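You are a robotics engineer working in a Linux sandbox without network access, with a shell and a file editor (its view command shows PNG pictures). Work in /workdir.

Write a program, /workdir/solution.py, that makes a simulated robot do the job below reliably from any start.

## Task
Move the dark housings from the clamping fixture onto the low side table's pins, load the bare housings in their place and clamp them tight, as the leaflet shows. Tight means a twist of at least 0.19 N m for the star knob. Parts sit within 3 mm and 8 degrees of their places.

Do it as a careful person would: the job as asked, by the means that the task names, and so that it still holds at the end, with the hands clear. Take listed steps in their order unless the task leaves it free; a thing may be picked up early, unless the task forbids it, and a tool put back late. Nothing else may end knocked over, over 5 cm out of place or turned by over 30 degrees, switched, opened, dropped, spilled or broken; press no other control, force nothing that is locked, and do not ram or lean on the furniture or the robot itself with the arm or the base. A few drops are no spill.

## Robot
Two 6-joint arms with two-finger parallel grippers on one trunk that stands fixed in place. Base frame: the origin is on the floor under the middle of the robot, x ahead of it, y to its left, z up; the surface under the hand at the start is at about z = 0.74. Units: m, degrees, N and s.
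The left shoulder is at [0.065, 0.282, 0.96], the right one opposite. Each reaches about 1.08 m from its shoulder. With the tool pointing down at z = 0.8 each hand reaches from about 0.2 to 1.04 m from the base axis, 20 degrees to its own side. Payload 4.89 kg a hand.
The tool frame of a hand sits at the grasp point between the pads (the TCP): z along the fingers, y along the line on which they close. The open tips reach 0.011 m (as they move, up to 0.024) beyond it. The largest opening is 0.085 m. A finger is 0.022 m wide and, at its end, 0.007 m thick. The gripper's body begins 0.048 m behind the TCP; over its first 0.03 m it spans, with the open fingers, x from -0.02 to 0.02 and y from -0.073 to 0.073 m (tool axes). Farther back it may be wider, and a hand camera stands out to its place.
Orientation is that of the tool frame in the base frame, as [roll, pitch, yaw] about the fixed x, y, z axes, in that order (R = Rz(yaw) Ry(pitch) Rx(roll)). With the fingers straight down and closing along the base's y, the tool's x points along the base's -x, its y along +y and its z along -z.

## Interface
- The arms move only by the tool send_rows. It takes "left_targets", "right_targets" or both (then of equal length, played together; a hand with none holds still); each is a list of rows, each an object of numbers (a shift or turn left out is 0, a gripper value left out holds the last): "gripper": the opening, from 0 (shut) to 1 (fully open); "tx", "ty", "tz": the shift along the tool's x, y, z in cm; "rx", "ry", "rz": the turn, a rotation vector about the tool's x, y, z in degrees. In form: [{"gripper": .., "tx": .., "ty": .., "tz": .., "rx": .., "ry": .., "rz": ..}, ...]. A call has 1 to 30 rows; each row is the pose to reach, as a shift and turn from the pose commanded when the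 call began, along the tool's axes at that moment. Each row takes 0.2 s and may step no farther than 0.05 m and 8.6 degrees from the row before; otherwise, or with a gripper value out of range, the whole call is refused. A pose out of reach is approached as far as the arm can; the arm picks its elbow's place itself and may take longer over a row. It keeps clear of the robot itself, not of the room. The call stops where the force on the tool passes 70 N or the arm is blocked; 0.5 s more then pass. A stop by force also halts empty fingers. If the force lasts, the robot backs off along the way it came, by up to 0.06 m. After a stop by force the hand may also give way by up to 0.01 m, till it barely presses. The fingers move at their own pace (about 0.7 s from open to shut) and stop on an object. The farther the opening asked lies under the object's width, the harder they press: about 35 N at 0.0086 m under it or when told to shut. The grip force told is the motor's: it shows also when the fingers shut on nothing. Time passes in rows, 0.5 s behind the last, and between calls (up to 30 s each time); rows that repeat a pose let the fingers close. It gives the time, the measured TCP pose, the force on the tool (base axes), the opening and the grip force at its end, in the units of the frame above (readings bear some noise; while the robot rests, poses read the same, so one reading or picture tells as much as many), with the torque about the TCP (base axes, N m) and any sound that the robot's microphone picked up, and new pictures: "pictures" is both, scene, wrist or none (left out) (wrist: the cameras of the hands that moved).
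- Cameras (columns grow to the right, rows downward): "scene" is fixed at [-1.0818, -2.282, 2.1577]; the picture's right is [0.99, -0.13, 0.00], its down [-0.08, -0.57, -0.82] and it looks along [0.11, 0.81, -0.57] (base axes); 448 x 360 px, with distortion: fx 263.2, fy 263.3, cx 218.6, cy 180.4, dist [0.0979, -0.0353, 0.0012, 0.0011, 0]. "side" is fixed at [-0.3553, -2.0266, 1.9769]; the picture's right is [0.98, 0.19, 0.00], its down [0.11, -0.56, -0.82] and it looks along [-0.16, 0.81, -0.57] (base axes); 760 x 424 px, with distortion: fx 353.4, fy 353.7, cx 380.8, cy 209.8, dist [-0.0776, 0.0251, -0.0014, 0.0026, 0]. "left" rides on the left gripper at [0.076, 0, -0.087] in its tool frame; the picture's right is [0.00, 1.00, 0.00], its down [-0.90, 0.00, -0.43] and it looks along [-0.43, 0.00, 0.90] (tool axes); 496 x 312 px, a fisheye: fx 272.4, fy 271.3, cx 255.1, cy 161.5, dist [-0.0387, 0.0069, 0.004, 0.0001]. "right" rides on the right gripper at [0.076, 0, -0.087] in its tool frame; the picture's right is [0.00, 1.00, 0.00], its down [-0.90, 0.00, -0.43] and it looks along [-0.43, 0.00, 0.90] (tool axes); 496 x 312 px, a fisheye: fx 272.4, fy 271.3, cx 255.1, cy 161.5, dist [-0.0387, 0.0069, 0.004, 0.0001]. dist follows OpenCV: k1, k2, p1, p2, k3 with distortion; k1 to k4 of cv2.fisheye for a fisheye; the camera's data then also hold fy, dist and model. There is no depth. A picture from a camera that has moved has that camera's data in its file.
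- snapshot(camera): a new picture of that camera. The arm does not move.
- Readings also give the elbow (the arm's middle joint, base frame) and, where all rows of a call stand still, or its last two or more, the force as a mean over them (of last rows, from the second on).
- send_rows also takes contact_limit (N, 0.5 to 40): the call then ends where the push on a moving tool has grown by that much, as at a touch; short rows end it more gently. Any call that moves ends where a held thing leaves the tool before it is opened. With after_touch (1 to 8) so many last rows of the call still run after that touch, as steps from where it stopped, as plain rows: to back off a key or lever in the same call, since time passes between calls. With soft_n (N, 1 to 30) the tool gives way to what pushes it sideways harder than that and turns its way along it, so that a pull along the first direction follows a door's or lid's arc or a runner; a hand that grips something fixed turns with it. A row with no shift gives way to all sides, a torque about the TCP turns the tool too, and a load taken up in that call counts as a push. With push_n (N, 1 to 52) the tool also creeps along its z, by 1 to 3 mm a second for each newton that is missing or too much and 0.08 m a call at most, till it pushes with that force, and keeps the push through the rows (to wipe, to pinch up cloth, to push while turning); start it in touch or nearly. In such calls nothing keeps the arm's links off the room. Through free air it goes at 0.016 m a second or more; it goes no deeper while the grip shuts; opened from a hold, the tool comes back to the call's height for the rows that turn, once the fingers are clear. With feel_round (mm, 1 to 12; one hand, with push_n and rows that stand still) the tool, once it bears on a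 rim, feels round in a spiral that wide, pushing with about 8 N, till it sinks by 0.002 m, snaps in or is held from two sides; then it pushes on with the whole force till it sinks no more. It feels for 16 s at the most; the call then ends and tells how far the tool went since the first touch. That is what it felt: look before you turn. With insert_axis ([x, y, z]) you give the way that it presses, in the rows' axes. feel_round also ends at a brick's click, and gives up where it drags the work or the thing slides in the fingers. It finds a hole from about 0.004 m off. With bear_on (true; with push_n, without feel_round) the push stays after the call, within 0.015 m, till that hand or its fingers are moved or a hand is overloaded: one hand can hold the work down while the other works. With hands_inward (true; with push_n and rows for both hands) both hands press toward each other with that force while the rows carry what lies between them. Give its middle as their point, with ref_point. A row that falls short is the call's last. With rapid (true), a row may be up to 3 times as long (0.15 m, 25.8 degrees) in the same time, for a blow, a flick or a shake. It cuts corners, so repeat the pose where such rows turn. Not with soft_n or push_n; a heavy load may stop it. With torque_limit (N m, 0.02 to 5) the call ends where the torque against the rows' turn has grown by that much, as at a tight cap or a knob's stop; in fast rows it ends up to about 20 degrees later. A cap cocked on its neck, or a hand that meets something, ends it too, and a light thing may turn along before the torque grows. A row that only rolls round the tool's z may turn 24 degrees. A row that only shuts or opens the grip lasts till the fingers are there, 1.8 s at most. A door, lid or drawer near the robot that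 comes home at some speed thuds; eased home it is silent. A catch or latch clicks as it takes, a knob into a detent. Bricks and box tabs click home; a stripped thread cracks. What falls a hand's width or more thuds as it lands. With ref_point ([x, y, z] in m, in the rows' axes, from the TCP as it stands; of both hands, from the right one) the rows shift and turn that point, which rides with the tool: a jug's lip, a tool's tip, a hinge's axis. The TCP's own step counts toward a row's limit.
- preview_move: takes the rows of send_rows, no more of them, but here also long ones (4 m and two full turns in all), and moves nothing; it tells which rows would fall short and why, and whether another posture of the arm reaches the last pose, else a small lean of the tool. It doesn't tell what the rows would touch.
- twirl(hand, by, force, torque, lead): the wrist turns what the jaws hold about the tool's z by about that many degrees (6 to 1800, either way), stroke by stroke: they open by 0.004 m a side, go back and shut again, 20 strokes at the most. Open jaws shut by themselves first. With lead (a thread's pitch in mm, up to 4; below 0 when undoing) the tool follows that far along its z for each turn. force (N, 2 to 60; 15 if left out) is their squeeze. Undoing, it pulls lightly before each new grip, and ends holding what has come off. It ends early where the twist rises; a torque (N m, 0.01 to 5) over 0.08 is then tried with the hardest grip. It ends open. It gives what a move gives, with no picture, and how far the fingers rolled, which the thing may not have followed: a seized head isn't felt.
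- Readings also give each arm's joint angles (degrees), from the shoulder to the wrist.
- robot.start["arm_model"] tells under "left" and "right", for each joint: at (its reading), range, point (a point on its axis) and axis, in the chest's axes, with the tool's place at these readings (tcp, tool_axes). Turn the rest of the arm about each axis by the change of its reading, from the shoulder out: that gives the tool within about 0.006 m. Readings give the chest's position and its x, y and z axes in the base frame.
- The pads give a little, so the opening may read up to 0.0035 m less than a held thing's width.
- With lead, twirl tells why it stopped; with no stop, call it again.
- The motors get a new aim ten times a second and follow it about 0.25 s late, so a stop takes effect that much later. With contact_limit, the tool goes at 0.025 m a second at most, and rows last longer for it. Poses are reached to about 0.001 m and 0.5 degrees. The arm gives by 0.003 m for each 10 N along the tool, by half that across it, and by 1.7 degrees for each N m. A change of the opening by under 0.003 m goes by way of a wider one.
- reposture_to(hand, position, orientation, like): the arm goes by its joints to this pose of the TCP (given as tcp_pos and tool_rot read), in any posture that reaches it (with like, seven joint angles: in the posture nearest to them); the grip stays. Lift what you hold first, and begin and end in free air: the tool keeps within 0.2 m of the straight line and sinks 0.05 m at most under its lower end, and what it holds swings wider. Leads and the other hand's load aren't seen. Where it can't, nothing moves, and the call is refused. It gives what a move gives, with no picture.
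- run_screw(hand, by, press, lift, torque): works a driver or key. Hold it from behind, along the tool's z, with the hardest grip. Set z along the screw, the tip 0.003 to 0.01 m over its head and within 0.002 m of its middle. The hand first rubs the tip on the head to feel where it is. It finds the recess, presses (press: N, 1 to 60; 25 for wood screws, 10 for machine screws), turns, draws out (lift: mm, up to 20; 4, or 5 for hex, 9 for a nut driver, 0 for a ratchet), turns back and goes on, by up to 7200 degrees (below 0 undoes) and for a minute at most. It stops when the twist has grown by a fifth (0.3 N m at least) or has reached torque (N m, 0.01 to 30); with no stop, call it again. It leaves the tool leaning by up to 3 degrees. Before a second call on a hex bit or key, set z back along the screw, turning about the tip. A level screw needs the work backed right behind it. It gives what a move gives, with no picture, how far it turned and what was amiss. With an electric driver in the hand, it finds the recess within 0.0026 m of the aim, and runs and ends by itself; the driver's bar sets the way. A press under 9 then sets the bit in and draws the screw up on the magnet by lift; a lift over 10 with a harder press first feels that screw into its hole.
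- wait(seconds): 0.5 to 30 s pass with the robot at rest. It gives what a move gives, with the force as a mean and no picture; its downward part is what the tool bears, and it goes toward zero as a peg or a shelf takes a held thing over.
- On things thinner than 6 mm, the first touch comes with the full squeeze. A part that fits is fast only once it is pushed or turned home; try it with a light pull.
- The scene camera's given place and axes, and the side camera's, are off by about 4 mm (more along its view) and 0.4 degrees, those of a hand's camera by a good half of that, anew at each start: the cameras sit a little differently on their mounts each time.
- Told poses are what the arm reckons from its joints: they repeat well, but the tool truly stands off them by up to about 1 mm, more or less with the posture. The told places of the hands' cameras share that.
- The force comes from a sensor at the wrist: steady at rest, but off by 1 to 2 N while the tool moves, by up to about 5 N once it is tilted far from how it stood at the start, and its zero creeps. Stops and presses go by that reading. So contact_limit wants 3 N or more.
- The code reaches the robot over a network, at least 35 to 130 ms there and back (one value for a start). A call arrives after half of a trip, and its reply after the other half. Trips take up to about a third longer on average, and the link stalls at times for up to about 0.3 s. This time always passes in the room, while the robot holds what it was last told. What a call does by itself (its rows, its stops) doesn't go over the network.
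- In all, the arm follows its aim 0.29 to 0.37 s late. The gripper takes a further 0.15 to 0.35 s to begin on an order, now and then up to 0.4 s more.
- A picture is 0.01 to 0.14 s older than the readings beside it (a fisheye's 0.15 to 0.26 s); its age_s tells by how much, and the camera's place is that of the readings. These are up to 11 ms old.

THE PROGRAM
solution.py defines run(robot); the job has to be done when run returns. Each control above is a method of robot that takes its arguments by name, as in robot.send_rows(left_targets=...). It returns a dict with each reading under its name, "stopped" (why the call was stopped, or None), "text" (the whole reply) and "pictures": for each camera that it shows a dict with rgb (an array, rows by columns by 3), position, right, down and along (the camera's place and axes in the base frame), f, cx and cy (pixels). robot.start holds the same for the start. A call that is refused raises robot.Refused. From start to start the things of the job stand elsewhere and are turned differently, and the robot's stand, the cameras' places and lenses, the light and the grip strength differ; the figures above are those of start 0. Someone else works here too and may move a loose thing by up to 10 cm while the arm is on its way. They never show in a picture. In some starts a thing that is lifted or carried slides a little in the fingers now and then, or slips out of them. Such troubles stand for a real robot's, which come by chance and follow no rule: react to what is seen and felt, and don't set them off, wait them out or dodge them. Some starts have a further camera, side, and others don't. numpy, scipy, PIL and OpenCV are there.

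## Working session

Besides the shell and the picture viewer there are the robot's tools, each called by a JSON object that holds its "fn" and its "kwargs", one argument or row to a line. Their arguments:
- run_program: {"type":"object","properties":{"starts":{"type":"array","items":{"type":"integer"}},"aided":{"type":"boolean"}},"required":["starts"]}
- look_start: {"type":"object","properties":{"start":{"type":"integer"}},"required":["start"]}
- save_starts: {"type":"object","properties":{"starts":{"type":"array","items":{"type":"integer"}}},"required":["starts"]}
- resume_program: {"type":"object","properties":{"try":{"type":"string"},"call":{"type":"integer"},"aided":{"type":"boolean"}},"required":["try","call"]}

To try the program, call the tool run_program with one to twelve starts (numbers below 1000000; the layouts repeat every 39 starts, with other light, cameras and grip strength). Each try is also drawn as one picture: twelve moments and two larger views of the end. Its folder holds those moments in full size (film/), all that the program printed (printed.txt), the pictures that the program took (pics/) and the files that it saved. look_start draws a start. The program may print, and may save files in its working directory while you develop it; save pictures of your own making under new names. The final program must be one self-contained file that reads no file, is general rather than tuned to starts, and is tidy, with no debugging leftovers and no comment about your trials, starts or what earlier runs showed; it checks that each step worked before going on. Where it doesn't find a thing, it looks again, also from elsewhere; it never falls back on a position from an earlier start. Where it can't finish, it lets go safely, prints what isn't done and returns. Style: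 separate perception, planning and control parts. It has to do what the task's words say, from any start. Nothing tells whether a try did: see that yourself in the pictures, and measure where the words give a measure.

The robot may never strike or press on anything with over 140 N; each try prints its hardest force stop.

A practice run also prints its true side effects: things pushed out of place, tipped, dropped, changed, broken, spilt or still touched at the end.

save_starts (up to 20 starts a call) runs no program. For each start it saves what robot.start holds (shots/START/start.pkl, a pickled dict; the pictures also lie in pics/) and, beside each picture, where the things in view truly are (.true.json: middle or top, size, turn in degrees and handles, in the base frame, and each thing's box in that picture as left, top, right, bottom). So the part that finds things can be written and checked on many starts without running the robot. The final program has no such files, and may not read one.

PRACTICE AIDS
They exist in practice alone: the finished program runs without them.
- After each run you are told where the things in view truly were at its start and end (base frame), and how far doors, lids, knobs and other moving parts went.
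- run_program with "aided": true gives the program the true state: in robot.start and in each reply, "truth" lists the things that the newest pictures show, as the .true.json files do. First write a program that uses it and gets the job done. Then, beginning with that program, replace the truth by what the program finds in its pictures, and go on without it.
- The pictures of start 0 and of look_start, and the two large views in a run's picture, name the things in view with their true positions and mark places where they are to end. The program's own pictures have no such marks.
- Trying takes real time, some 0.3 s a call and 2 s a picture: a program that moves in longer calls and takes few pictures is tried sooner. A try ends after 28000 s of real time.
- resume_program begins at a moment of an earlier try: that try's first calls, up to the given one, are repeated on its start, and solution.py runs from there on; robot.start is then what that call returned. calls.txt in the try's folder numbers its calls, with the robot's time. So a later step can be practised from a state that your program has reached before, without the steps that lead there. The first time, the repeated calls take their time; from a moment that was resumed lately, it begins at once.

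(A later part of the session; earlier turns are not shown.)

```bash
cd /workdir; cat > tmp/mont.py <<'E'
import sys,cv2,numpy as np
def mont(files,out,cols=3,scale=1.0,labels=None):
    ims=[]
    for i,f in enumerate(files):
        im=cv2.imread(f) if isinstance(f,str) else f.copy()
        if scale!=1: im=cv2.resize(im,None,fx=scale,fy=scale,interpolation=cv2.INTER_CUBIC)
        if labels: cv2.putText(im,str(labels[i]),(5,18),0,0.6,(0,255,255),2)
        ims.append(im)
    h=max(i.shape[0] for i in ims);w=max(i.shape[1] for i in ims)
    rows=(len(ims)+cols-1)//cols
    M=np.zeros((rows*h,cols*w,3),np.uint8)
    for i,im in enumerate(ims):
        M[i//cols*h:i//cols*h+im.shape[0],i%cols*w:i%cols*w+im.shape[1]]=im
    cv2.imwrite(out,M)
if __name__=='__main__':
    mont(sys.argv[4:],sys.argv[1],int(sys.argv[2]),float(sys.argv[3]),[f.split('/')[-1][:-4] for f in sys.argv[4:]])
E
python3 -c "
import sys; sys.path.insert(0,'tmp')
from mont import mont
for k in range(4):
    ss=list(range(k*12,min(39,k*12+12)))
    mont([f'shots/{s}/pics/000_right.png' for s in ss],f'tmp/m{k}.png',3,1,ss)
"; python3 tmp/mont.py tmp/a.png 1 3 shots/0/pics/000_right.png
```

```text
(no output)
```

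View /workdir/tmp/a.png

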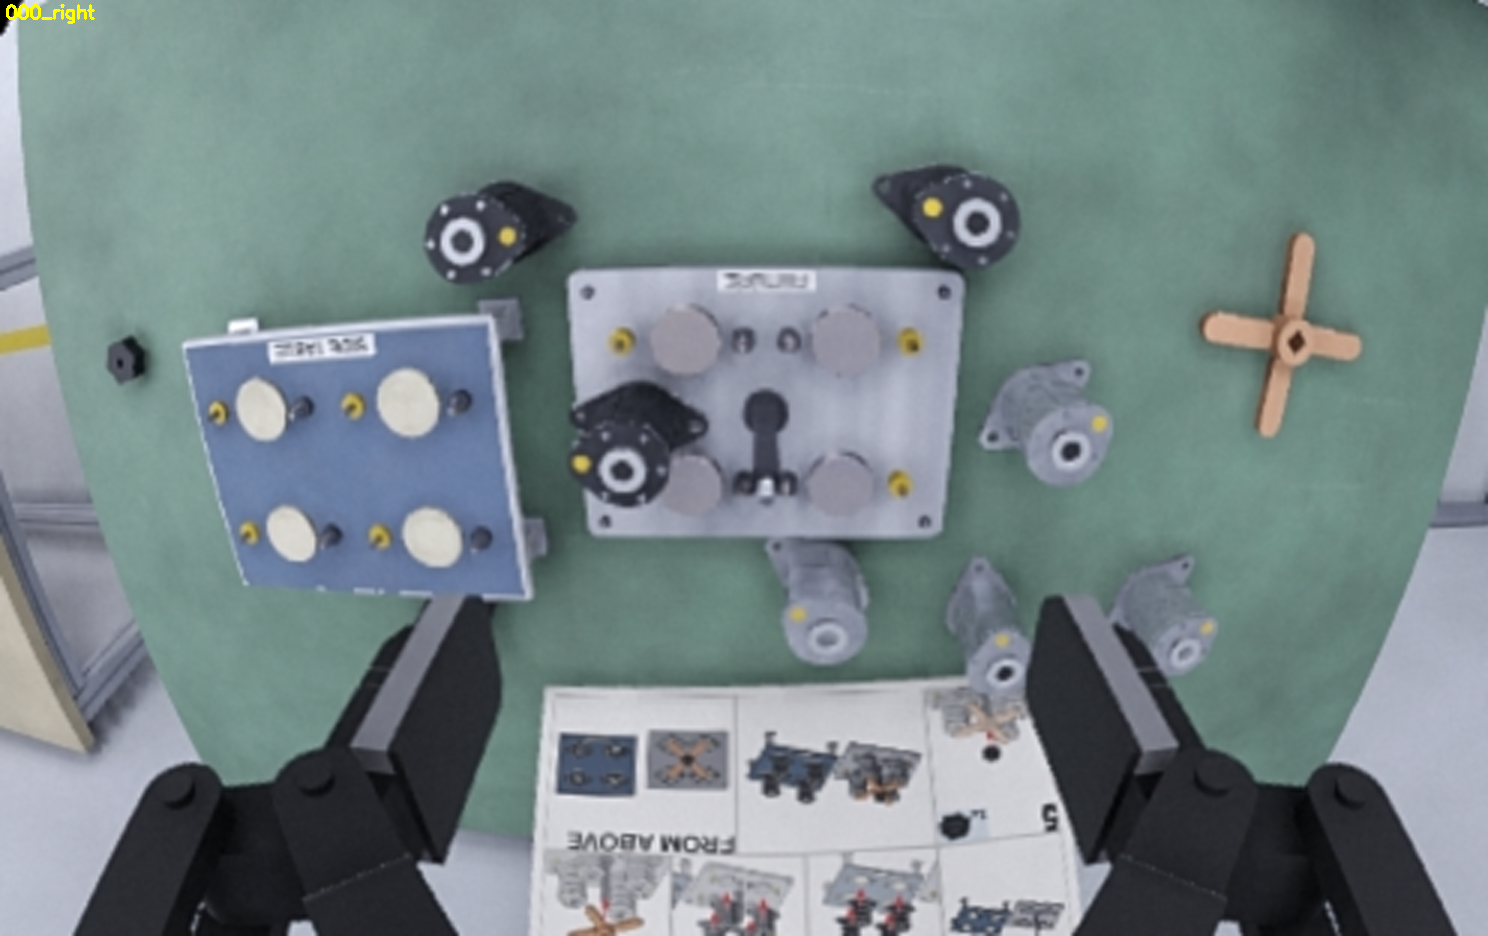

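View /workdir/tmp/m0.png

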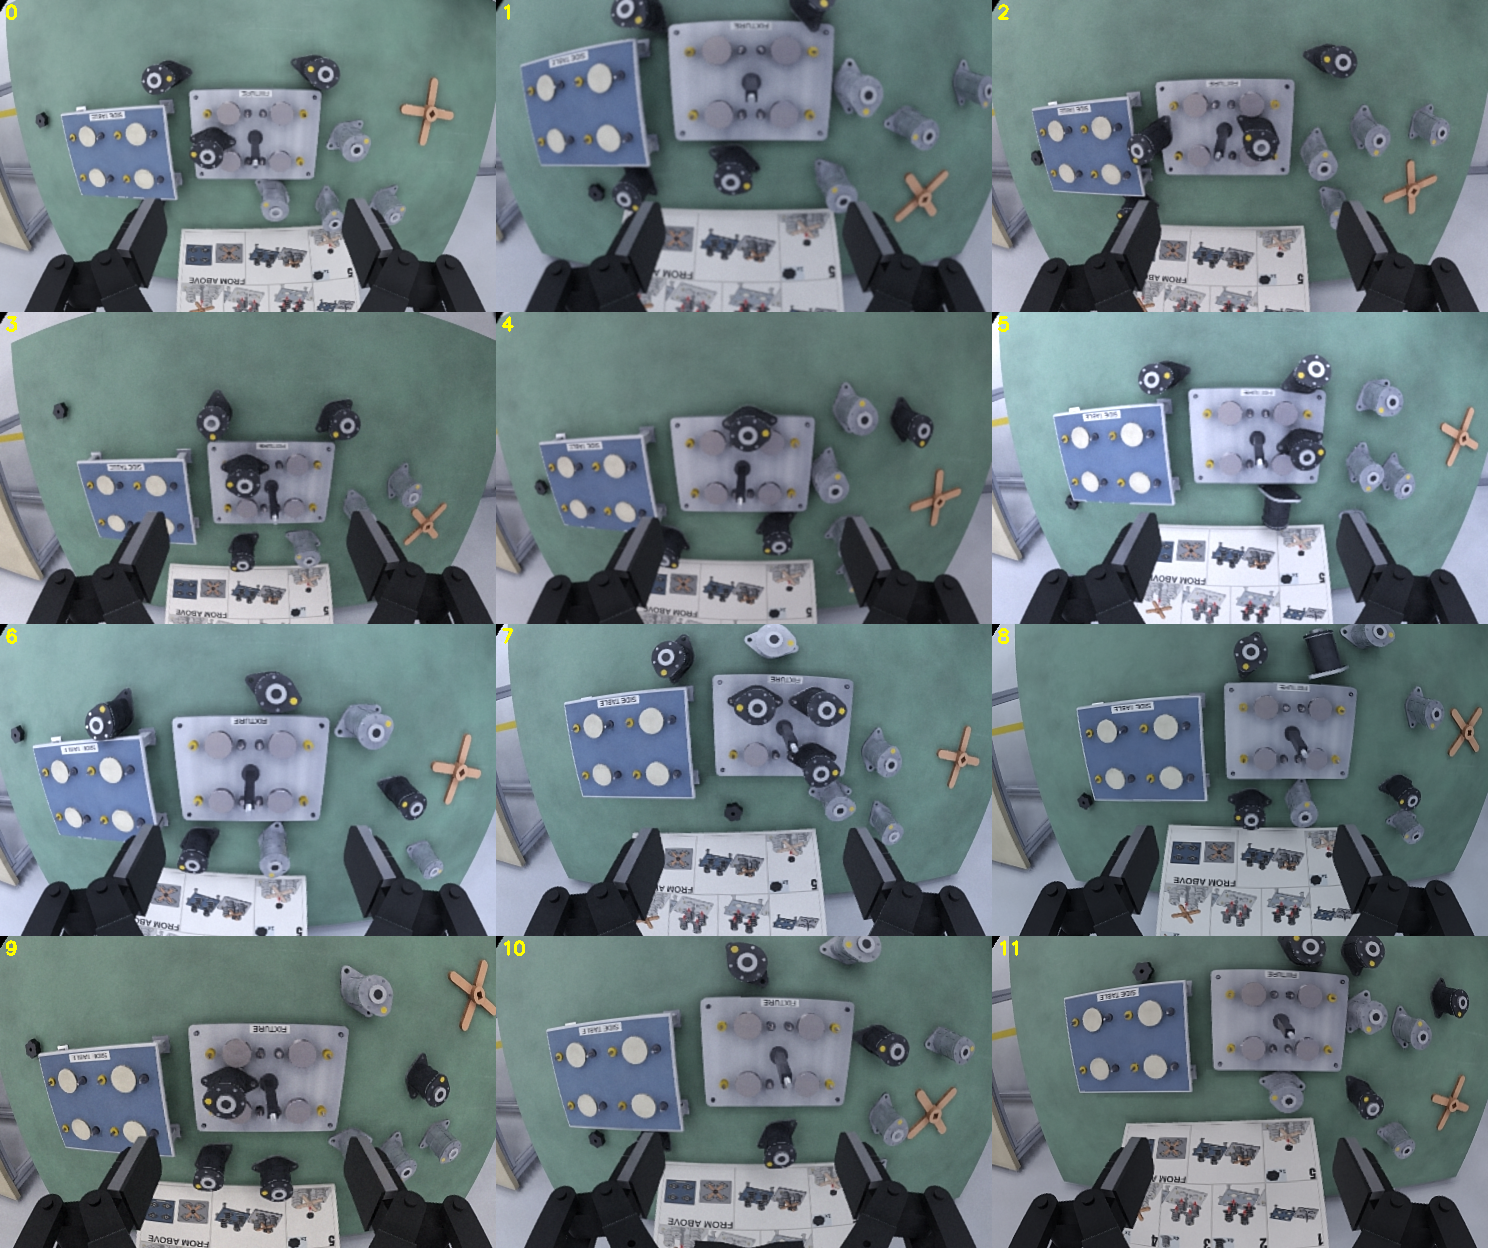

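View /workdir/tmp/m1.png

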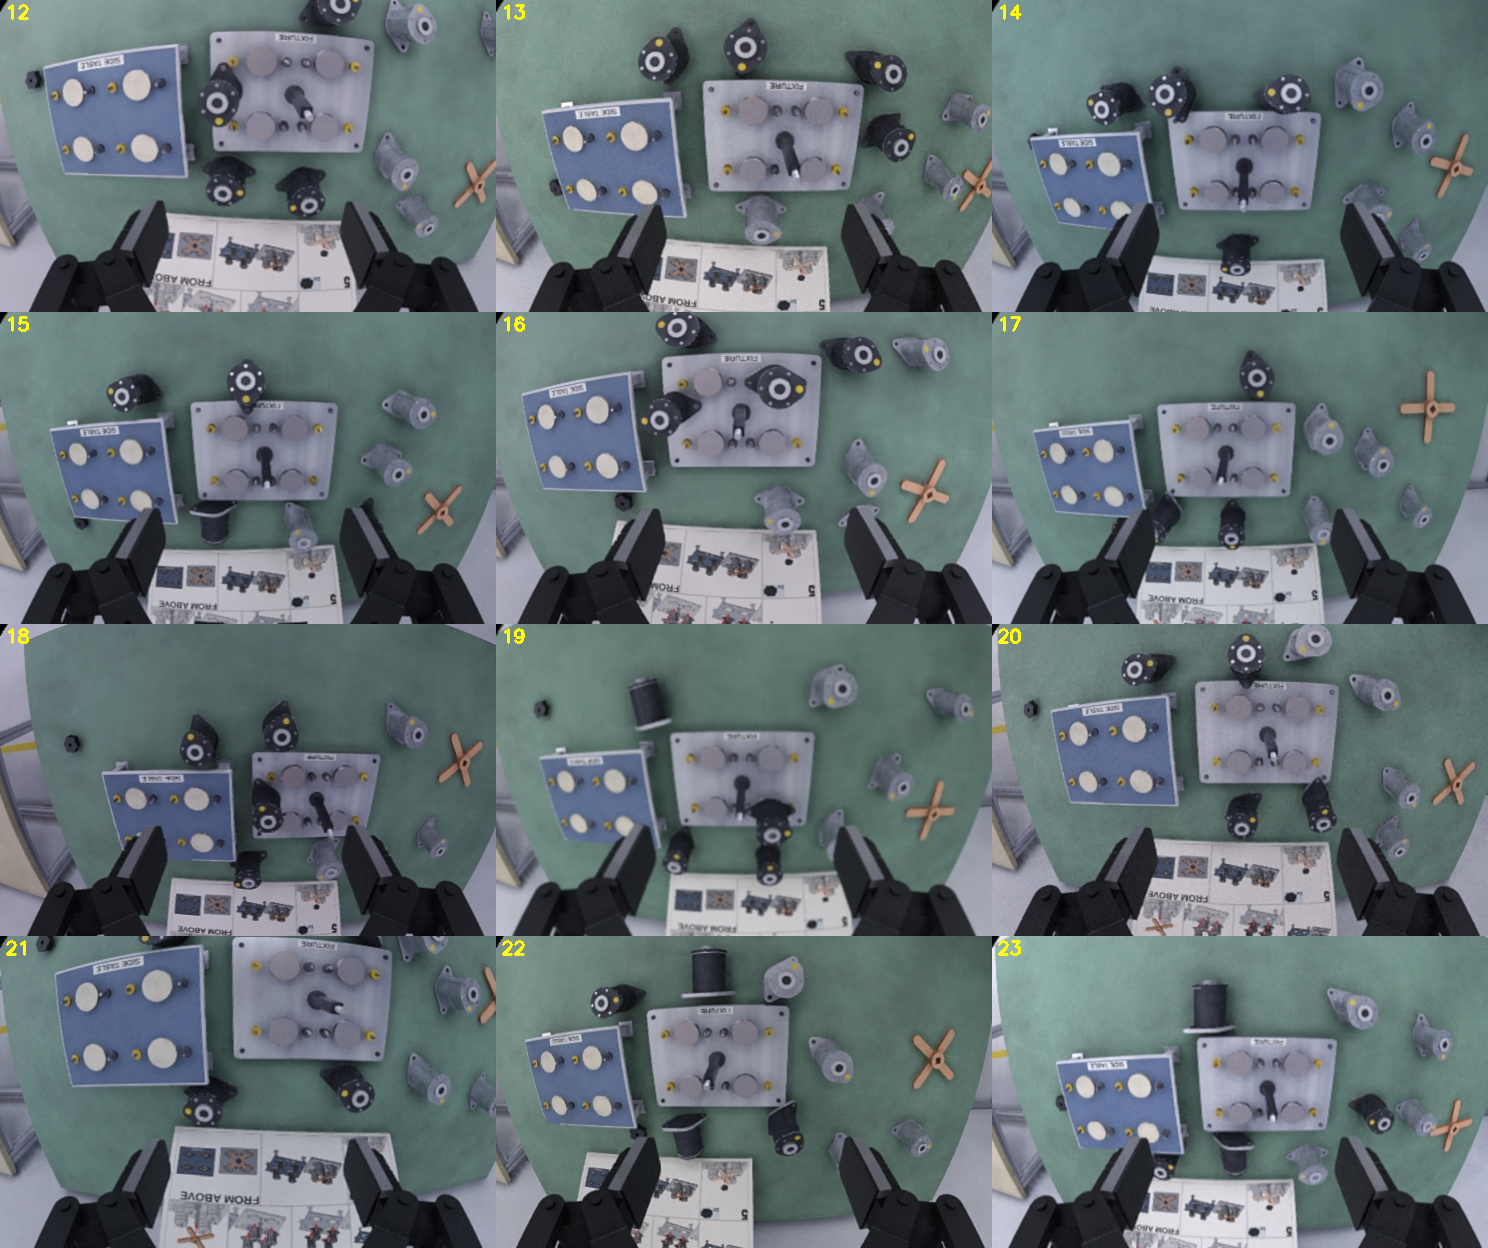

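View /workdir/tmp/m2.png

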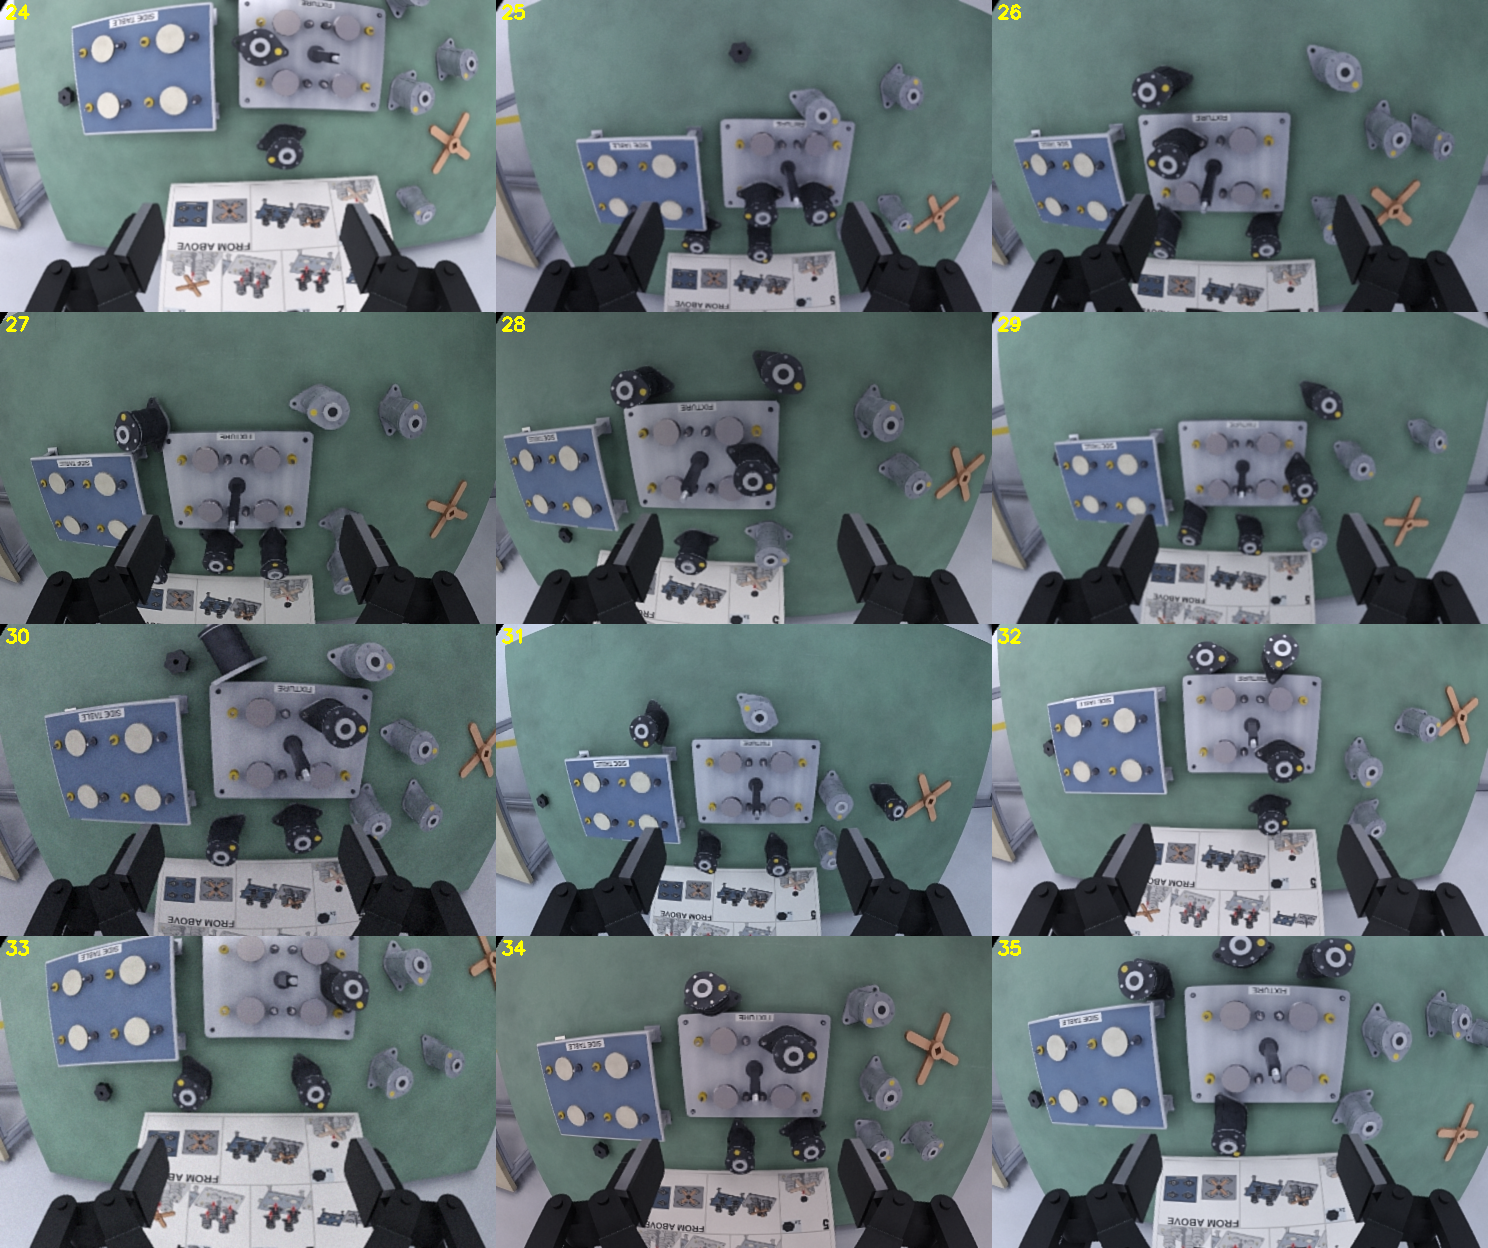

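View /workdir/tmp/m3.png

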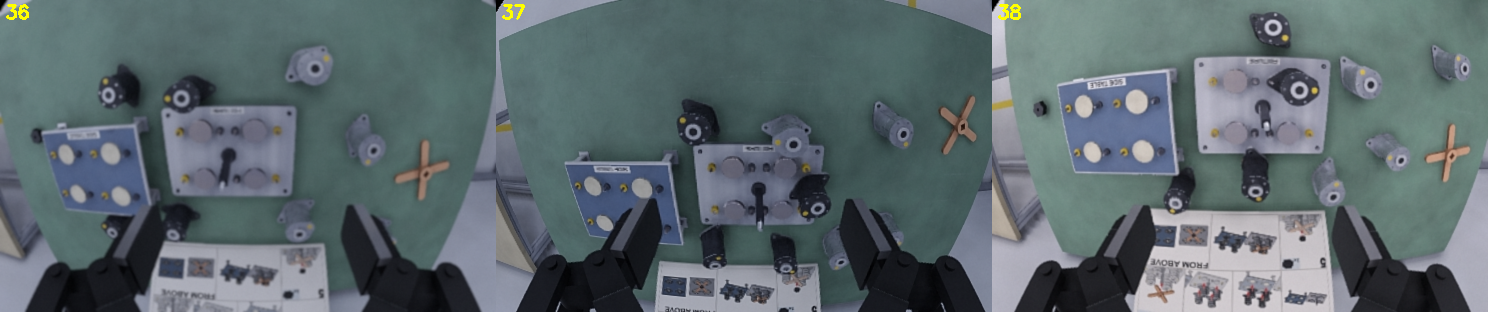

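```bash
cd /workdir; cat > tmp/summ2.py <<'E'
import json,glob,pickle,collections
for s in range(39):
    things={}
    for f in sorted(glob.glob(f'shots/{s}/pics/*.true.json')):
        for t in json.load(open(f))['things']:
            things[(t['name'],tuple(t['centre']))]=t
    out=[]
    for k in sorted(things):
        t=things[k]
        if 'housing' in t['name']:
            if t['tilt']!=0 or t['centre'][2]!=0.782: out.append(f"{t['name'][6:10]}{t['centre']} y{t['yaw']} T{t['tilt']}")
        elif t['tilt']!=0 or t['name'] not in('clamp spider','star knob'): out.append(f"{t['name']}{t['centre']} y{t['yaw']} T{t['tilt']}")
    print(s,len(things),' | '.join(out))
E
python3 tmp/summ2.py; cat shots/5/pics/000_right.true.json
```

```text
0 10 dark[0.58, -0.184, 0.796] y-95.0 T0
1 11 leaflet[0.914, -0.3, 0.873] y-90.0 T0 | dark[0.442, -0.166, 0.79] y12.0 T11
2 10 dark[0.626, -0.137, 0.796] y-125.0 T0 | dark[0.634, -0.335, 0.795] y-29.0 T12
3 10 dark[0.675, -0.302, 0.808] y-90.0 T0
4 10 dark[0.638, -0.237, 0.796] y95.0 T0
5 10 dark[0.45, -0.166, 0.789] y-68.0 T17 | dark[0.58, -0.169, 0.796] y109.0 T0 | dark[0.725, -0.206, 0.766] y-94.0 T91
6 10 
7 10 dark[0.525, -0.152, 0.808] y-90.0 T0 | dark[0.525, -0.048, 0.808] y90.0 T0 | dark[0.625, -0.048, 0.808] y90.0 T0
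8 10 dark[0.465, -0.098, 0.766] y108.0 T91
9 10 dark[0.724, -0.313, 0.796] y-94.0 T0
10 10 
11 10 
12 11 leaflet[0.912, -0.331, 0.873] y-93.0 T0 | dark[0.573, -0.355, 0.796] y1.0 T0
13 10 
14 10 dark[0.542, -0.253, 0.79] y5.0 T10 | dark[0.546, -0.09, 0.788] y-93.0 T16
15 10 dark[0.548, -0.279, 0.79] y0.0 T11 | dark[0.817, -0.347, 0.766] y88.0 T91
16 11 leaflet[0.904, -0.167, 0.873] y-92.0 T0 | dark[0.525, -0.048, 0.808] y90.0 T0 | dark[0.564, -0.209, 0.796] y-87.0 T0
17 10 dark[0.761, -0.386, 0.788] y-3.0 T18
18 10 dark[0.723, -0.25, 0.796] y-156.0 T0
19 10 dark[0.519, -0.31, 0.766] y-79.0 T91 | dark[0.725, -0.098, 0.808] y90.0 T0
20 10 dark[0.44, -0.188, 0.79] y-179.0 T10 | dark[0.707, -0.05, 0.79] y-178.0 T11
21 11 leaflet[0.959, -0.234, 0.873] y-93.0 T0 | dark[0.473, -0.122, 0.766] y74.0 T91
22 10 dark[0.418, -0.308, 0.766] y89.0 T91 | dark[0.708, -0.174, 0.788] y151.0 T14 | dark[0.737, -0.368, 0.766] y93.0 T91
23 10 dark[0.57, -0.399, 0.766] y88.0 T91 | dark[0.872, -0.365, 0.766] y-89.0 T91
24 11 leaflet[0.912, -0.303, 0.873] y-88.0 T0 | dark[0.419, -0.391, 0.766] y-49.0 T91 | dark[0.42, -0.269, 0.766] y-55.0 T91 | dark[0.566, -0.341, 0.796] y77.0 T0
25 10 dark[0.725, -0.202, 0.808] y-90.0 T0 | dark[0.725, -0.098, 0.808] y90.0 T0
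26 9 dark[0.625, -0.352, 0.808] y-90.0 T0 | dark[0.807, -0.4, 0.79] y-178.0 T11
27 10 dark[0.56, -0.345, 0.788] y-176.0 T19 | dark[0.812, -0.134, 0.789] y-177.0 T10
28 10 dark[0.624, -0.163, 0.796] y65.0 T0
29 10 dark[0.689, -0.087, 0.796] y7.0 T0 | dark[0.8, -0.31, 0.791] y-163.0 T13
30 11 leaflet[0.965, -0.242, 0.873] y-90.0 T0 | dark[0.477, -0.297, 0.766] y117.0 T91 | dark[0.575, -0.148, 0.808] y90.0 T0
31 10 
32 10 dark[0.445, -0.108, 0.79] y-11.0 T11 | dark[0.625, -0.098, 0.808] y90.0 T0
33 11 leaflet[0.914, -0.3, 0.873] y-90.0 T0 | dark[0.582, -0.161, 0.796] y32.0 T0
34 10 dark[0.497, -0.167, 0.788] y93.0 T16 | dark[0.575, -0.048, 0.808] y90.0 T0
35 11 leaflet[0.887, -0.243, 0.873] y-88.0 T0 | dark[0.7, -0.309, 0.79] y28.0 T13
36 10 
37 10 dark[0.669, -0.197, 0.796] y-55.0 T0 | dark[0.818, -0.398, 0.789] y156.0 T17
38 10 dark[0.525, -0.098, 0.808] y90.0 T0 | dark[0.707, -0.162, 0.79] y15.0 T11
{"time_s": 0.0, "things": [{"name": "small bare housing", "centre": [0.774, -0.015, 0.782], "size": [0.094, 0.056, 0.084], "yaw": 65.0, "tilt": 0, "foot_top_z": [0.74, 0.824], "box": [346, 196, 377, 213]}, {"name": "small dark housing", "centre": [0.725, -0.206, 0.766], "size": [0.094, 0.056, 0.084], "yaw": -94.0, "tilt": 91, "foot_top_z": [0.718, 0.814], "box": [266, 172, 310, 219]}, {"name": "small bare housing", "centre": [0.648, 0.051, 0.782], "size": [0.094, 0.056, 0.084], "yaw": -180.0, "tilt": 0, "foot_top_z": [0.74, 0.824], "box": [389, 140, 423, 188]}, {"name": "small dark housing", "centre": [0.58, -0.169, 0.796], "size": [0.094, 0.056, 0.084], "yaw": 109.0, "tilt": 0, "foot_top_z": [0.754, 0.838], "box": [284, 115, 334, 159]}, {"name": "small bare housing", "centre": [0.627, -0.035, 0.782], "size": [0.094, 0.056, 0.084], "yaw": -6.0, "tilt": 0, "foot_top_z": [0.74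, 0.824], "box": [354, 129, 392, 180]}, {"name": "small dark housing", "centre": [0.45, -0.166, 0.789], "size": [0.094, 0.056, 0.084], "yaw": -68.0, "tilt": 17, "foot_top_z": [0.735, 0.842], "box": [287, 40, 341, 84]}, {"name": "small bare housing", "centre": [0.481, -0.022, 0.782], "size": [0.094, 0.056, 0.084], "yaw": -46.0, "tilt": 0, "foot_top_z": [0.74, 0.824], "box": [360, 63, 413, 107]}, {"name": "small dark housing", "centre": [0.451, -0.418, 0.782], "size": [0.094, 0.056, 0.084], "yaw": 100.0, "tilt": 0, "foot_top_z": [0.74, 0.824], "box": [144, 47, 200, 85]}, {"name": "clamp spider", "centre": [0.551, 0.253, 0.75], "size": [0.12, 0.12, 0.02], "yaw": 119.0, "tilt": 0, "foot_top_z": [0.74, 0.76], "box": [445, 88, 486, 155]}, {"name": "star knob", "centre": [0.731, -0.711, 0.75], "size": [0.04, 0.034, 0.02], "yaw": 172.0, "tilt": 0, "foot_top_z": [0.74, 0.76], "box": [73, 182, 88, 199]}]}
```

{"fn": "look_start", "kwargs": {
  "start": 5
}}

```text
t: 0.0
left_tcp_pos: [0.5267, 0.193, 1.1446]
left_tool_rot: [-180.0, 0.0, -179.9]
left_wrist_force: [0.0, 0.0, 0.0]
left_wrist_torque: [0.0, 0.0, 0.0]
left_gripper_width: 0.0851
left_finger_force: 0.0
left_joint angles: [11.0, 1.3, 0.0, 88.5, 89.8, 90.0, 11.1]
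left_elbow: [0.068, 0.4111, 1.385]
right_tcp_pos: [0.4927, -0.2676, 1.1511]
right_tool_rot: [180.0, 0.0, 180.0]
right_wrist_force: [0.0, 0.0, 0.0]
right_wrist_torque: [0.0, 0.0, 0.0]
right_gripper_width: 0.0851
right_finger_force: 0.1
right_joint angles: [2.4, -7.2, 0.0, 95.5, 88.3, 90.0, 2.4]
right_elbow: [0.0069, -0.415, 1.382]
chest position: [0.0, 0.0001, 0.9599]
chest axes: [[1.0, 0.0, 0.0], [0.0, 1.0, 0.0], [0.0, 0.0, 1.0]]
pictures: runs/003_start5/pics/000_scene.png, runs/003_start5/pics/000_right.png, runs/003_start5/pics/000_left.png, runs/003_start5/pics/000_side.png
```

```bash
cd /workdir; ls -R runs | head -30; python3 tmp/mont.py tmp/a.png 1 3 runs/003_start5/pics/000_right.png
```

```text
runs:
003_start5

runs/003_start5:
pics

runs/003_start5/pics:
000_left.json
000_left.png
000_right.json
000_right.png
000_scene.json
000_scene.png
000_side.json
000_side.png
```

View /workdir/tmp/a.png

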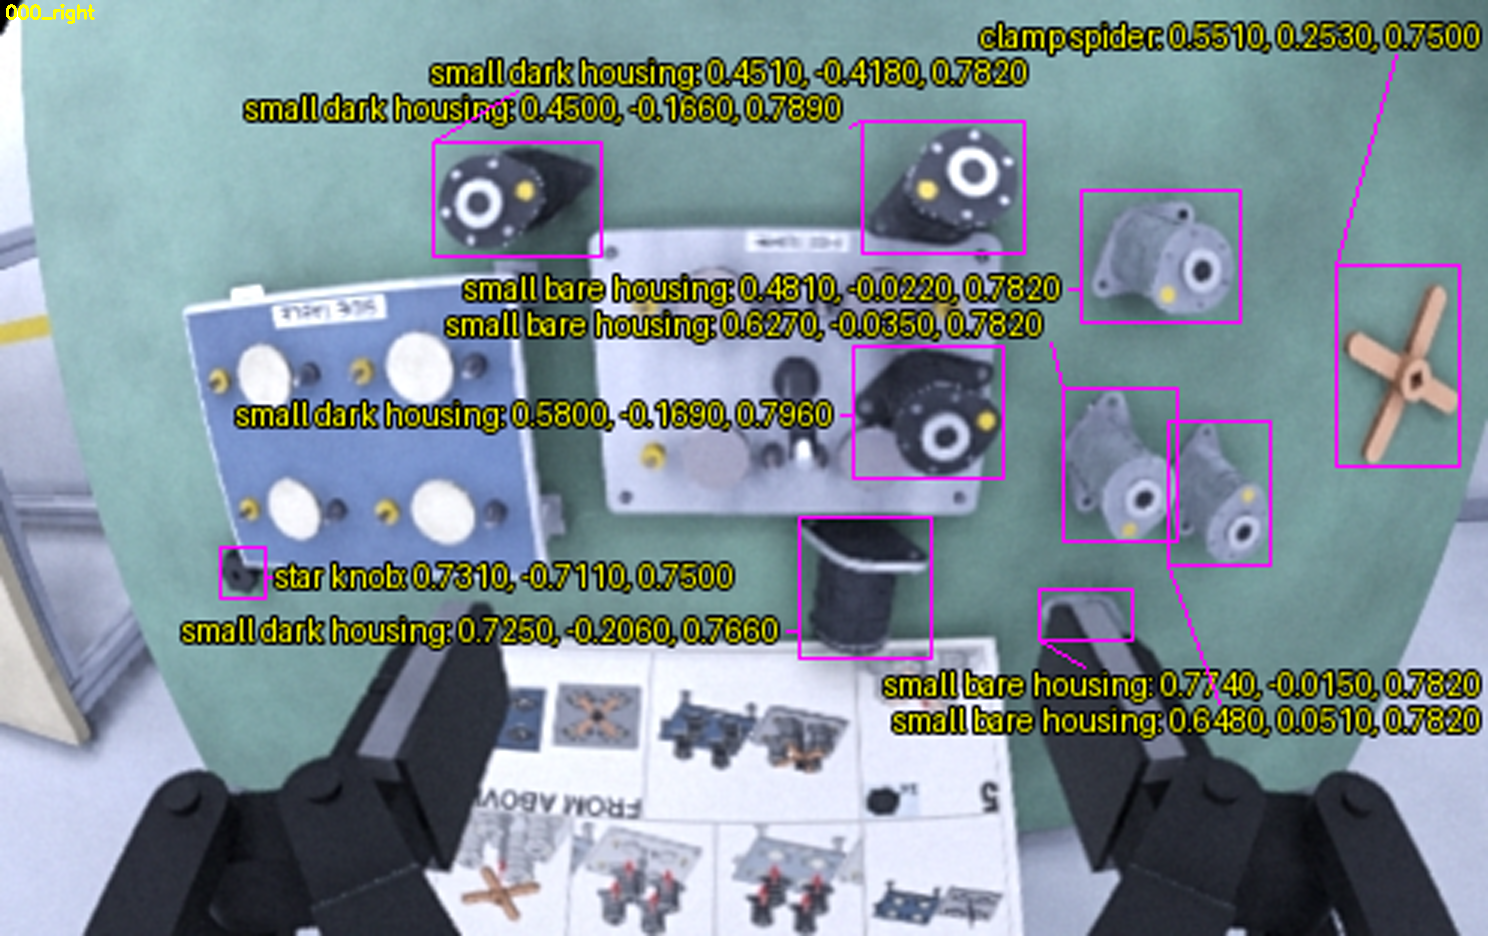

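```bash
cd /workdir; cat > solution.py <<'E'
import numpy as np, os, sys, pickle
from scipy.spatial.transform import Rotation as Rot
def pose(r,h): return np.array(r[h+'_tcp_pos']), Rot.from_euler('xyz',r[h+'_tool_rot'],degrees=True).as_matrix()
def Rz(a): return Rot.from_euler('z',a,degrees=True).as_matrix()
def Ry(a): return Rot.from_euler('y',a,degrees=True).as_matrix()
DOWN=np.diag([-1.,1,-1])
CAM=np.array([0.076,0,-0.087]); AL=np.array([-0.43,0,0.903])
class B:
    def __init__(s,robot): s.robot=robot; s.r=robot.start
    def goto(s,h,p,R,g=None,**kw):
        p0,R0=pose(s.r,h)
        d=R0.T@(np.array(p)-p0); w=Rot.from_matrix(R0.T@R).as_rotvec(degrees=True)
        n=int(max(np.linalg.norm(d)/0.04,np.linalg.norm(w)/8))+1
        rows=[]
        for i in range(1,n+1):
            f=i/n
            row=dict(zip(['tx','ty','tz','rx','ry','rz'],map(float,list(d*f*100)+list(w*f))))
            if g is not None: row['gripper']=g
            rows.append(row)
        rows+=[rows[-1]]*2
        s.r=s.robot.send_rows(**{h+'_targets':rows},**kw)
        return s.r
    def view(s,h,target,dist,R):
        p=np.array(target)-R@AL*dist-R@CAM
        r=s.goto(h,p,R,pictures='wrist'); print(r['text']); return r
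def run(robot):
    print(os.getcwd(), os.listdir('.'), os.path.exists('/workdir/shots'), sys.version)
    print([a for a in dir(robot) if not a.startswith('_')])
    b=B(robot)
    R=Ry(-28)@DOWN
    b.view('right',[0.914,-0.3,0.873],0.33,R)
    for y in (-0.42,-0.3,-0.18):
        b.view('right',[0.914+0.04,y,0.873+0.055],0.17,R)
    for y in (-0.18,-0.3,-0.42):
        b.view('right',[0.914-0.03,y,0.873-0.04],0.17,R)
    print({k:v for k,v in b.r.items() if k not in('pictures','text')})
E
```

```text
(no output)
```

{"fn": "run_program", "kwargs": {
  "starts": [1],
  "aided": true
}}

```text
start 1: the program ran to its end; ended at 14 s after 7 calls; force stops 0; side effects: none; picture: runs/004_start1/film.png
truly, at the start (base frame, m): small bare housing middle [0.746, -0.105, 0.782], turned -138.0 degrees; small dark housing middle [0.454, -0.414, 0.782], turned 42.0 degrees; small bare housing middle [0.633, 0.03, 0.782], turned -81.0 degrees; small dark housing middle [0.442, -0.166, 0.79], turned 12.0 degrees; small bare housing middle [0.578, -0.091, 0.782], turned 4.0 degrees; small dark housing middle [0.711, -0.278, 0.782], turned 68.0 degrees; small bare housing middle [0.542, 0.165, 0.782], turned 7.0 degrees; small dark housing middle [0.748, -0.46, 0.782], turned 36.0 degrees; clamp spider middle [0.798, 0.123, 0.75], turned -87.0 degrees; star knob middle [0.781, -0.569, 0.75], turned 130.0 degrees; leaflet middle [0.914, -0.3, 0.873], turned -90.0 degrees
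truly, at the end (base frame, m): small bare housing middle [0.746, -0.105, 0.782], turned -138.0 degrees; small dark housing middle [0.454, -0.414, 0.782], turned 42.0 degrees; small bare housing middle [0.633, 0.03, 0.782], turned -81.0 degrees; small dark housing middle [0.442, -0.166, 0.79], turned 12.0 degrees; small bare housing middle [0.578, -0.091, 0.782], turned 4.0 degrees; small dark housing middle [0.711, -0.278, 0.782], turned 68.0 degrees; small bare housing middle [0.542, 0.165, 0.782], turned 7.0 degrees; small dark housing middle [0.748, -0.46, 0.782], turned 36.0 degrees; clamp spider middle [0.798, 0.123, 0.75], turned -87.0 degrees; star knob middle [0.781, -0.569, 0.75], turned 130.0 degrees; leaflet middle [0.914, -0.3, 0.873], turned -90.0 degrees
, 1.0643], 'left_tool_rot': [-180.0, 0.0, -180.0], 'left_wrist_force': [0.6, -0.3, -0.9], 'left_mean force': [0.55, 0.1, -0.88], 'left_wrist_torque': [0.05, 0.1, 0.01], 'left_gripper_width': 0.0853, 'left_finger_force': 0.0, 'left_joint angles': [3.8, 4.4, 0.0, 97.0, 101.4, 90.0, 3.8], 'left_elbow': [0.092, 0.4108, 1.3839], 'right_tcp_pos': [0.8552, -0.4204, 0.8928], 'right_tool_rot': [179.7, 27.8, 179.6], 'right_wrist_force': [0.2, -1.1, 0.1], 'right_mean force': [0.26, -1.2, 0.5], 'right_wrist_torque': [0.13, 0.05, 0.05], 'right_gripper_width': 0.0853, 'right_finger_force': 0.0, 'right_joint angles': [-11.4, 38.4, 0.0, 87.9, 153.6, 84.6, -9.8], 'right_elbow': [0.32, -0.465, 1.2932], "right joints allow a turn about the tool's z of": [180.0, -160.0], 'chest position': [0.0001, -0.0, 0.9601], 'chest axes': [[1.0, -0.0001, 0.0], [0.0001, 1.0, 0.0], [0.0, 0.0, 1.0]], 'truth': [{'name': 'small bare housing', 'centre': [0.746, -0.105, 0.782], 'size': [0.094, 0.056, 0.084], 'yaw': -138.0, 'tilt': 0, 'foot_top_z':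 [0.74, 0.824]}, {'name': 'small dark housing', 'centre': [0.454, -0.414, 0.782], 'size': [0.094, 0.056, 0.084], 'yaw': 42.0, 'tilt': 0, 'foot_top_z': [0.74, 0.824]}, {'name': 'small bare housing', 'centre': [0.633, 0.03, 0.782], 'size': [0.094, 0.056, 0.084], 'yaw': -81.0, 'tilt': 0, 'foot_top_z': [0.74, 0.824]}, {'name': 'small dark housing', 'centre': [0.442, -0.166, 0.79], 'size': [0.094, 0.056, 0.084], 'yaw': 12.0, 'tilt': 11, 'foot_top_z': [0.739, 0.84]}, {'name': 'small bare housing', 'centre': [0.578, -0.091, 0.782], 'size': [0.094, 0.056, 0.084], 'yaw': 4.0, 'tilt': 0, 'foot_top_z': [0.74, 0.824]}, {'name': 'small dark housing', 'centre': [0.711, -0.278, 0.782], 'size': [0.094, 0.056, 0.084], 'yaw': 68.0, 'tilt': 0, 'foot_top_z': [0.74, 0.824]}, {'name': 'small bare housing', 'centre': [0.542, 0.165, 0.782], 'size': [0.094, 0.056, 0.084], 'yaw': 7.0, 'tilt': 0, 'foot_top_z': [0.74, 0.824]}, {'name': 'small dark housing', 'centre': [0.748, -0.46, 0.782], 'size': [0.094, 0.056, 0.084], 'yaw': 36.0, 'tilt': 0, 'foot_top_z': [0.74, 0.824]}, {'name': 'clamp spider', 'centre': [0.798, 0.123, 0.75], 'size': [0.12, 0.12, 0.02], 'yaw': -87.0, 'tilt': 0, 'foot_top_z': [0.74, 0.76]}, {'name': 'star knob', 'centre': [0.781, -0.569, 0.75], 'size': [0.04, 0.034, 0.02], 'yaw': 130.0, 'tilt': 0, 'foot_top_z': [0.74, 0.76]}, {'name': 'leaflet', 'centre': [0.914, -0.3, 0.873], 'size': [0.42, 0.193, 0.265], 'yaw': -90.0, 'tilt': 0, 'foot_top_z': [0.74, 1.005]}]}
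```

```bash
cd /workdir; ls -R runs/004_start1; head -c 2500 runs/004_start1/printed.txt; cat runs/004_start1/calls.txt | cut -c1-300; python3 - <<'E'
import sys,glob,cv2; sys.path.insert(0,'tmp')
from mont import mont
fs=sorted(glob.glob('runs/004_start1/pics/00[1-9]_right.png'))
ims=[cv2.rotate(cv2.imread(f),cv2.ROTATE_180) for f in fs]
mont(ims[:1],'tmp/a.png',1,3)
mont(ims[1:],'tmp/b.png',2,1.6)
E
```

```text
runs/004_start1:
calls.txt
film
film.png
pics
printed.txt
solution.py

runs/004_start1/film:
00_0s.png
01_0s.png
02_6s.png
03_6s.png
04_6s.png
05_6s.png
06_12s.png
07_12s.png
08_12s.png
09_12s.png
10_14s.png
11_14s.png

runs/004_start1/pics:
000_left.json
000_left.png
000_right.json
000_right.png
000_scene.json
000_scene.png
000_side.json
000_side.png
001_right.json
001_right.png
002_right.json
002_right.png
003_right.json
003_right.png
005_right.json
005_right.png
006_right.json
006_right.png
007_right.json
007_right.png
009_right.json
009_right.png
/workdir/runs/004_start1 ['.link', 'solution.py', 'printed.txt', 'pics'] True 3.13.15 (main, Aug  5 2026, 12:25:43) [GCC 15.3.0]
['Refused', 'start']
t: 2.1
left_tcp_pos: [0.5666, 0.2525, 1.0642]
left_tool_rot: [-180.0, 0.0, -180.0]
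left_wrist_force: [0.7, 0.2, 0.2]
left_mean force: [-0.07, 0.04, -0.13]
left_wrist_torque: [-0.03, 0.09, 0.02]
left_gripper_width: 0.0853
left_finger_force: 0.0
left_joint angles: [3.7, 4.4, 0.0, 97.0, 101.4, 90.0, 3.8]
left_elbow: [0.092, 0.4108, 1.3839]
right_tcp_pos: [0.7568, -0.3001, 1.0284]
right_tool_rot: [-179.9, 28.0, -179.7]
right_wrist_force: [-0.2, -0.5, 0.7]
right_mean force: [0.86, -0.81, 0.82]
right_wrist_torque: [0.05, 0.02, 0.02]
right_gripper_width: 0.0853
right_finger_force: 0.1
right_joint angles: [-1.4, 18.8, 0.0, 96.4, 143.2, 89.3, -1.5]
right_elbow: [0.1971, -0.4162, 1.3621]
right joints allow a turn about the tool's z of: [170.0, -170.0]
chest position: [0.0002, 0.0001, 0.9601]
chest axes: [[1.0, 0.0, -0.0001], [0.0, 1.0, 0.0], [0.0001, 0.0, 1.0]]
t: 4.5
left_tcp_pos: [0.5665, 0.2524, 1.0643]
left_tool_rot: [-180.0, 0.0, -180.0]
left_wrist_force: [0.5, -0.3, -0.1]
left_mean force: [0.17, -0.22, -0.12]
left_wrist_torque: [0.05, 0.04, 0.0]
left_gripper_width: 0.0853
left_finger_force: 0.0
left_joint angles: [3.7, 4.4, 0.0, 97.0, 101.4, 90.0, 3.8]
left_elbow: [0.092, 0.4108, 1.3839]
right_tcp_pos: [0.9242, -0.4202, 0.9875]
right_tool_rot: [179.7, 28.1, 179.5]
right_wrist_force: [0.0, -0.6, -0.1]
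right_mean force: [0.95, -0.84, 0.44]
right_wrist_torque: [0.08, 0.0, 0.0]
right_gripper_width: 0.0853
right_finger_force: 0.0
right_joint angles: [-10.4, 40.9, 0.0, 67.9, 136.6, 85.0, -8.8]
right_elbow: [0.3351, -0.463, 1.2811]
right joints allow a turn about the tool's z of: [180.0, -160.0]
chest position: [0.0001, -0.0, 0.9601]
chest axes: [[1.0, 0.0, 0.0], [0.0, 1.0, 0.0], [0.0, 0.0, 1.0]]
t: 6.4
left_tcp_pos: [0.5664, 0.2527, 1.0643]
left_tool_rot: [-180.0, 0.0, -180.0]
left_wrist_force: [-0.6, -0.3, -0.7]
left_mean force: [-0.19, -0.46, -0.56]
left_wrist_torque: [0.03, -0.1, 0.0]
left_gripper_width: 0.0853
left_finger_force: 0.1
left_joint angles: [3.7, 4.3, 0.0, 97.1, 101.4, 90.0, 3.8]
left_elbow: [0.092, 0.4108, 1.3839]
right_tcp_pos: [0.9257, -0.3, 0.9887]
right_tool_rot: [-180.0, 28.1, -179.8]
right_wrist_force: [0.1, -0.8, 0.7]
right_mean force: [0.23, -0.65, 0.54]
right_wrist_torque: [0.12, 0.05, 0.02]
right_gripper_width: 0.0853
right_finger_force: 0.0
right_joint angles: [-1.1, 42.5, 0.0, 65.0, 135.6, 81 2.1 s send_rows
2 4.5 s send_rows
3 6.4 s send_rows
4 8.4 s send_rows
5 10.1 s send_rows
6 11.8 s send_rows
7 13.8 s send_rows
```

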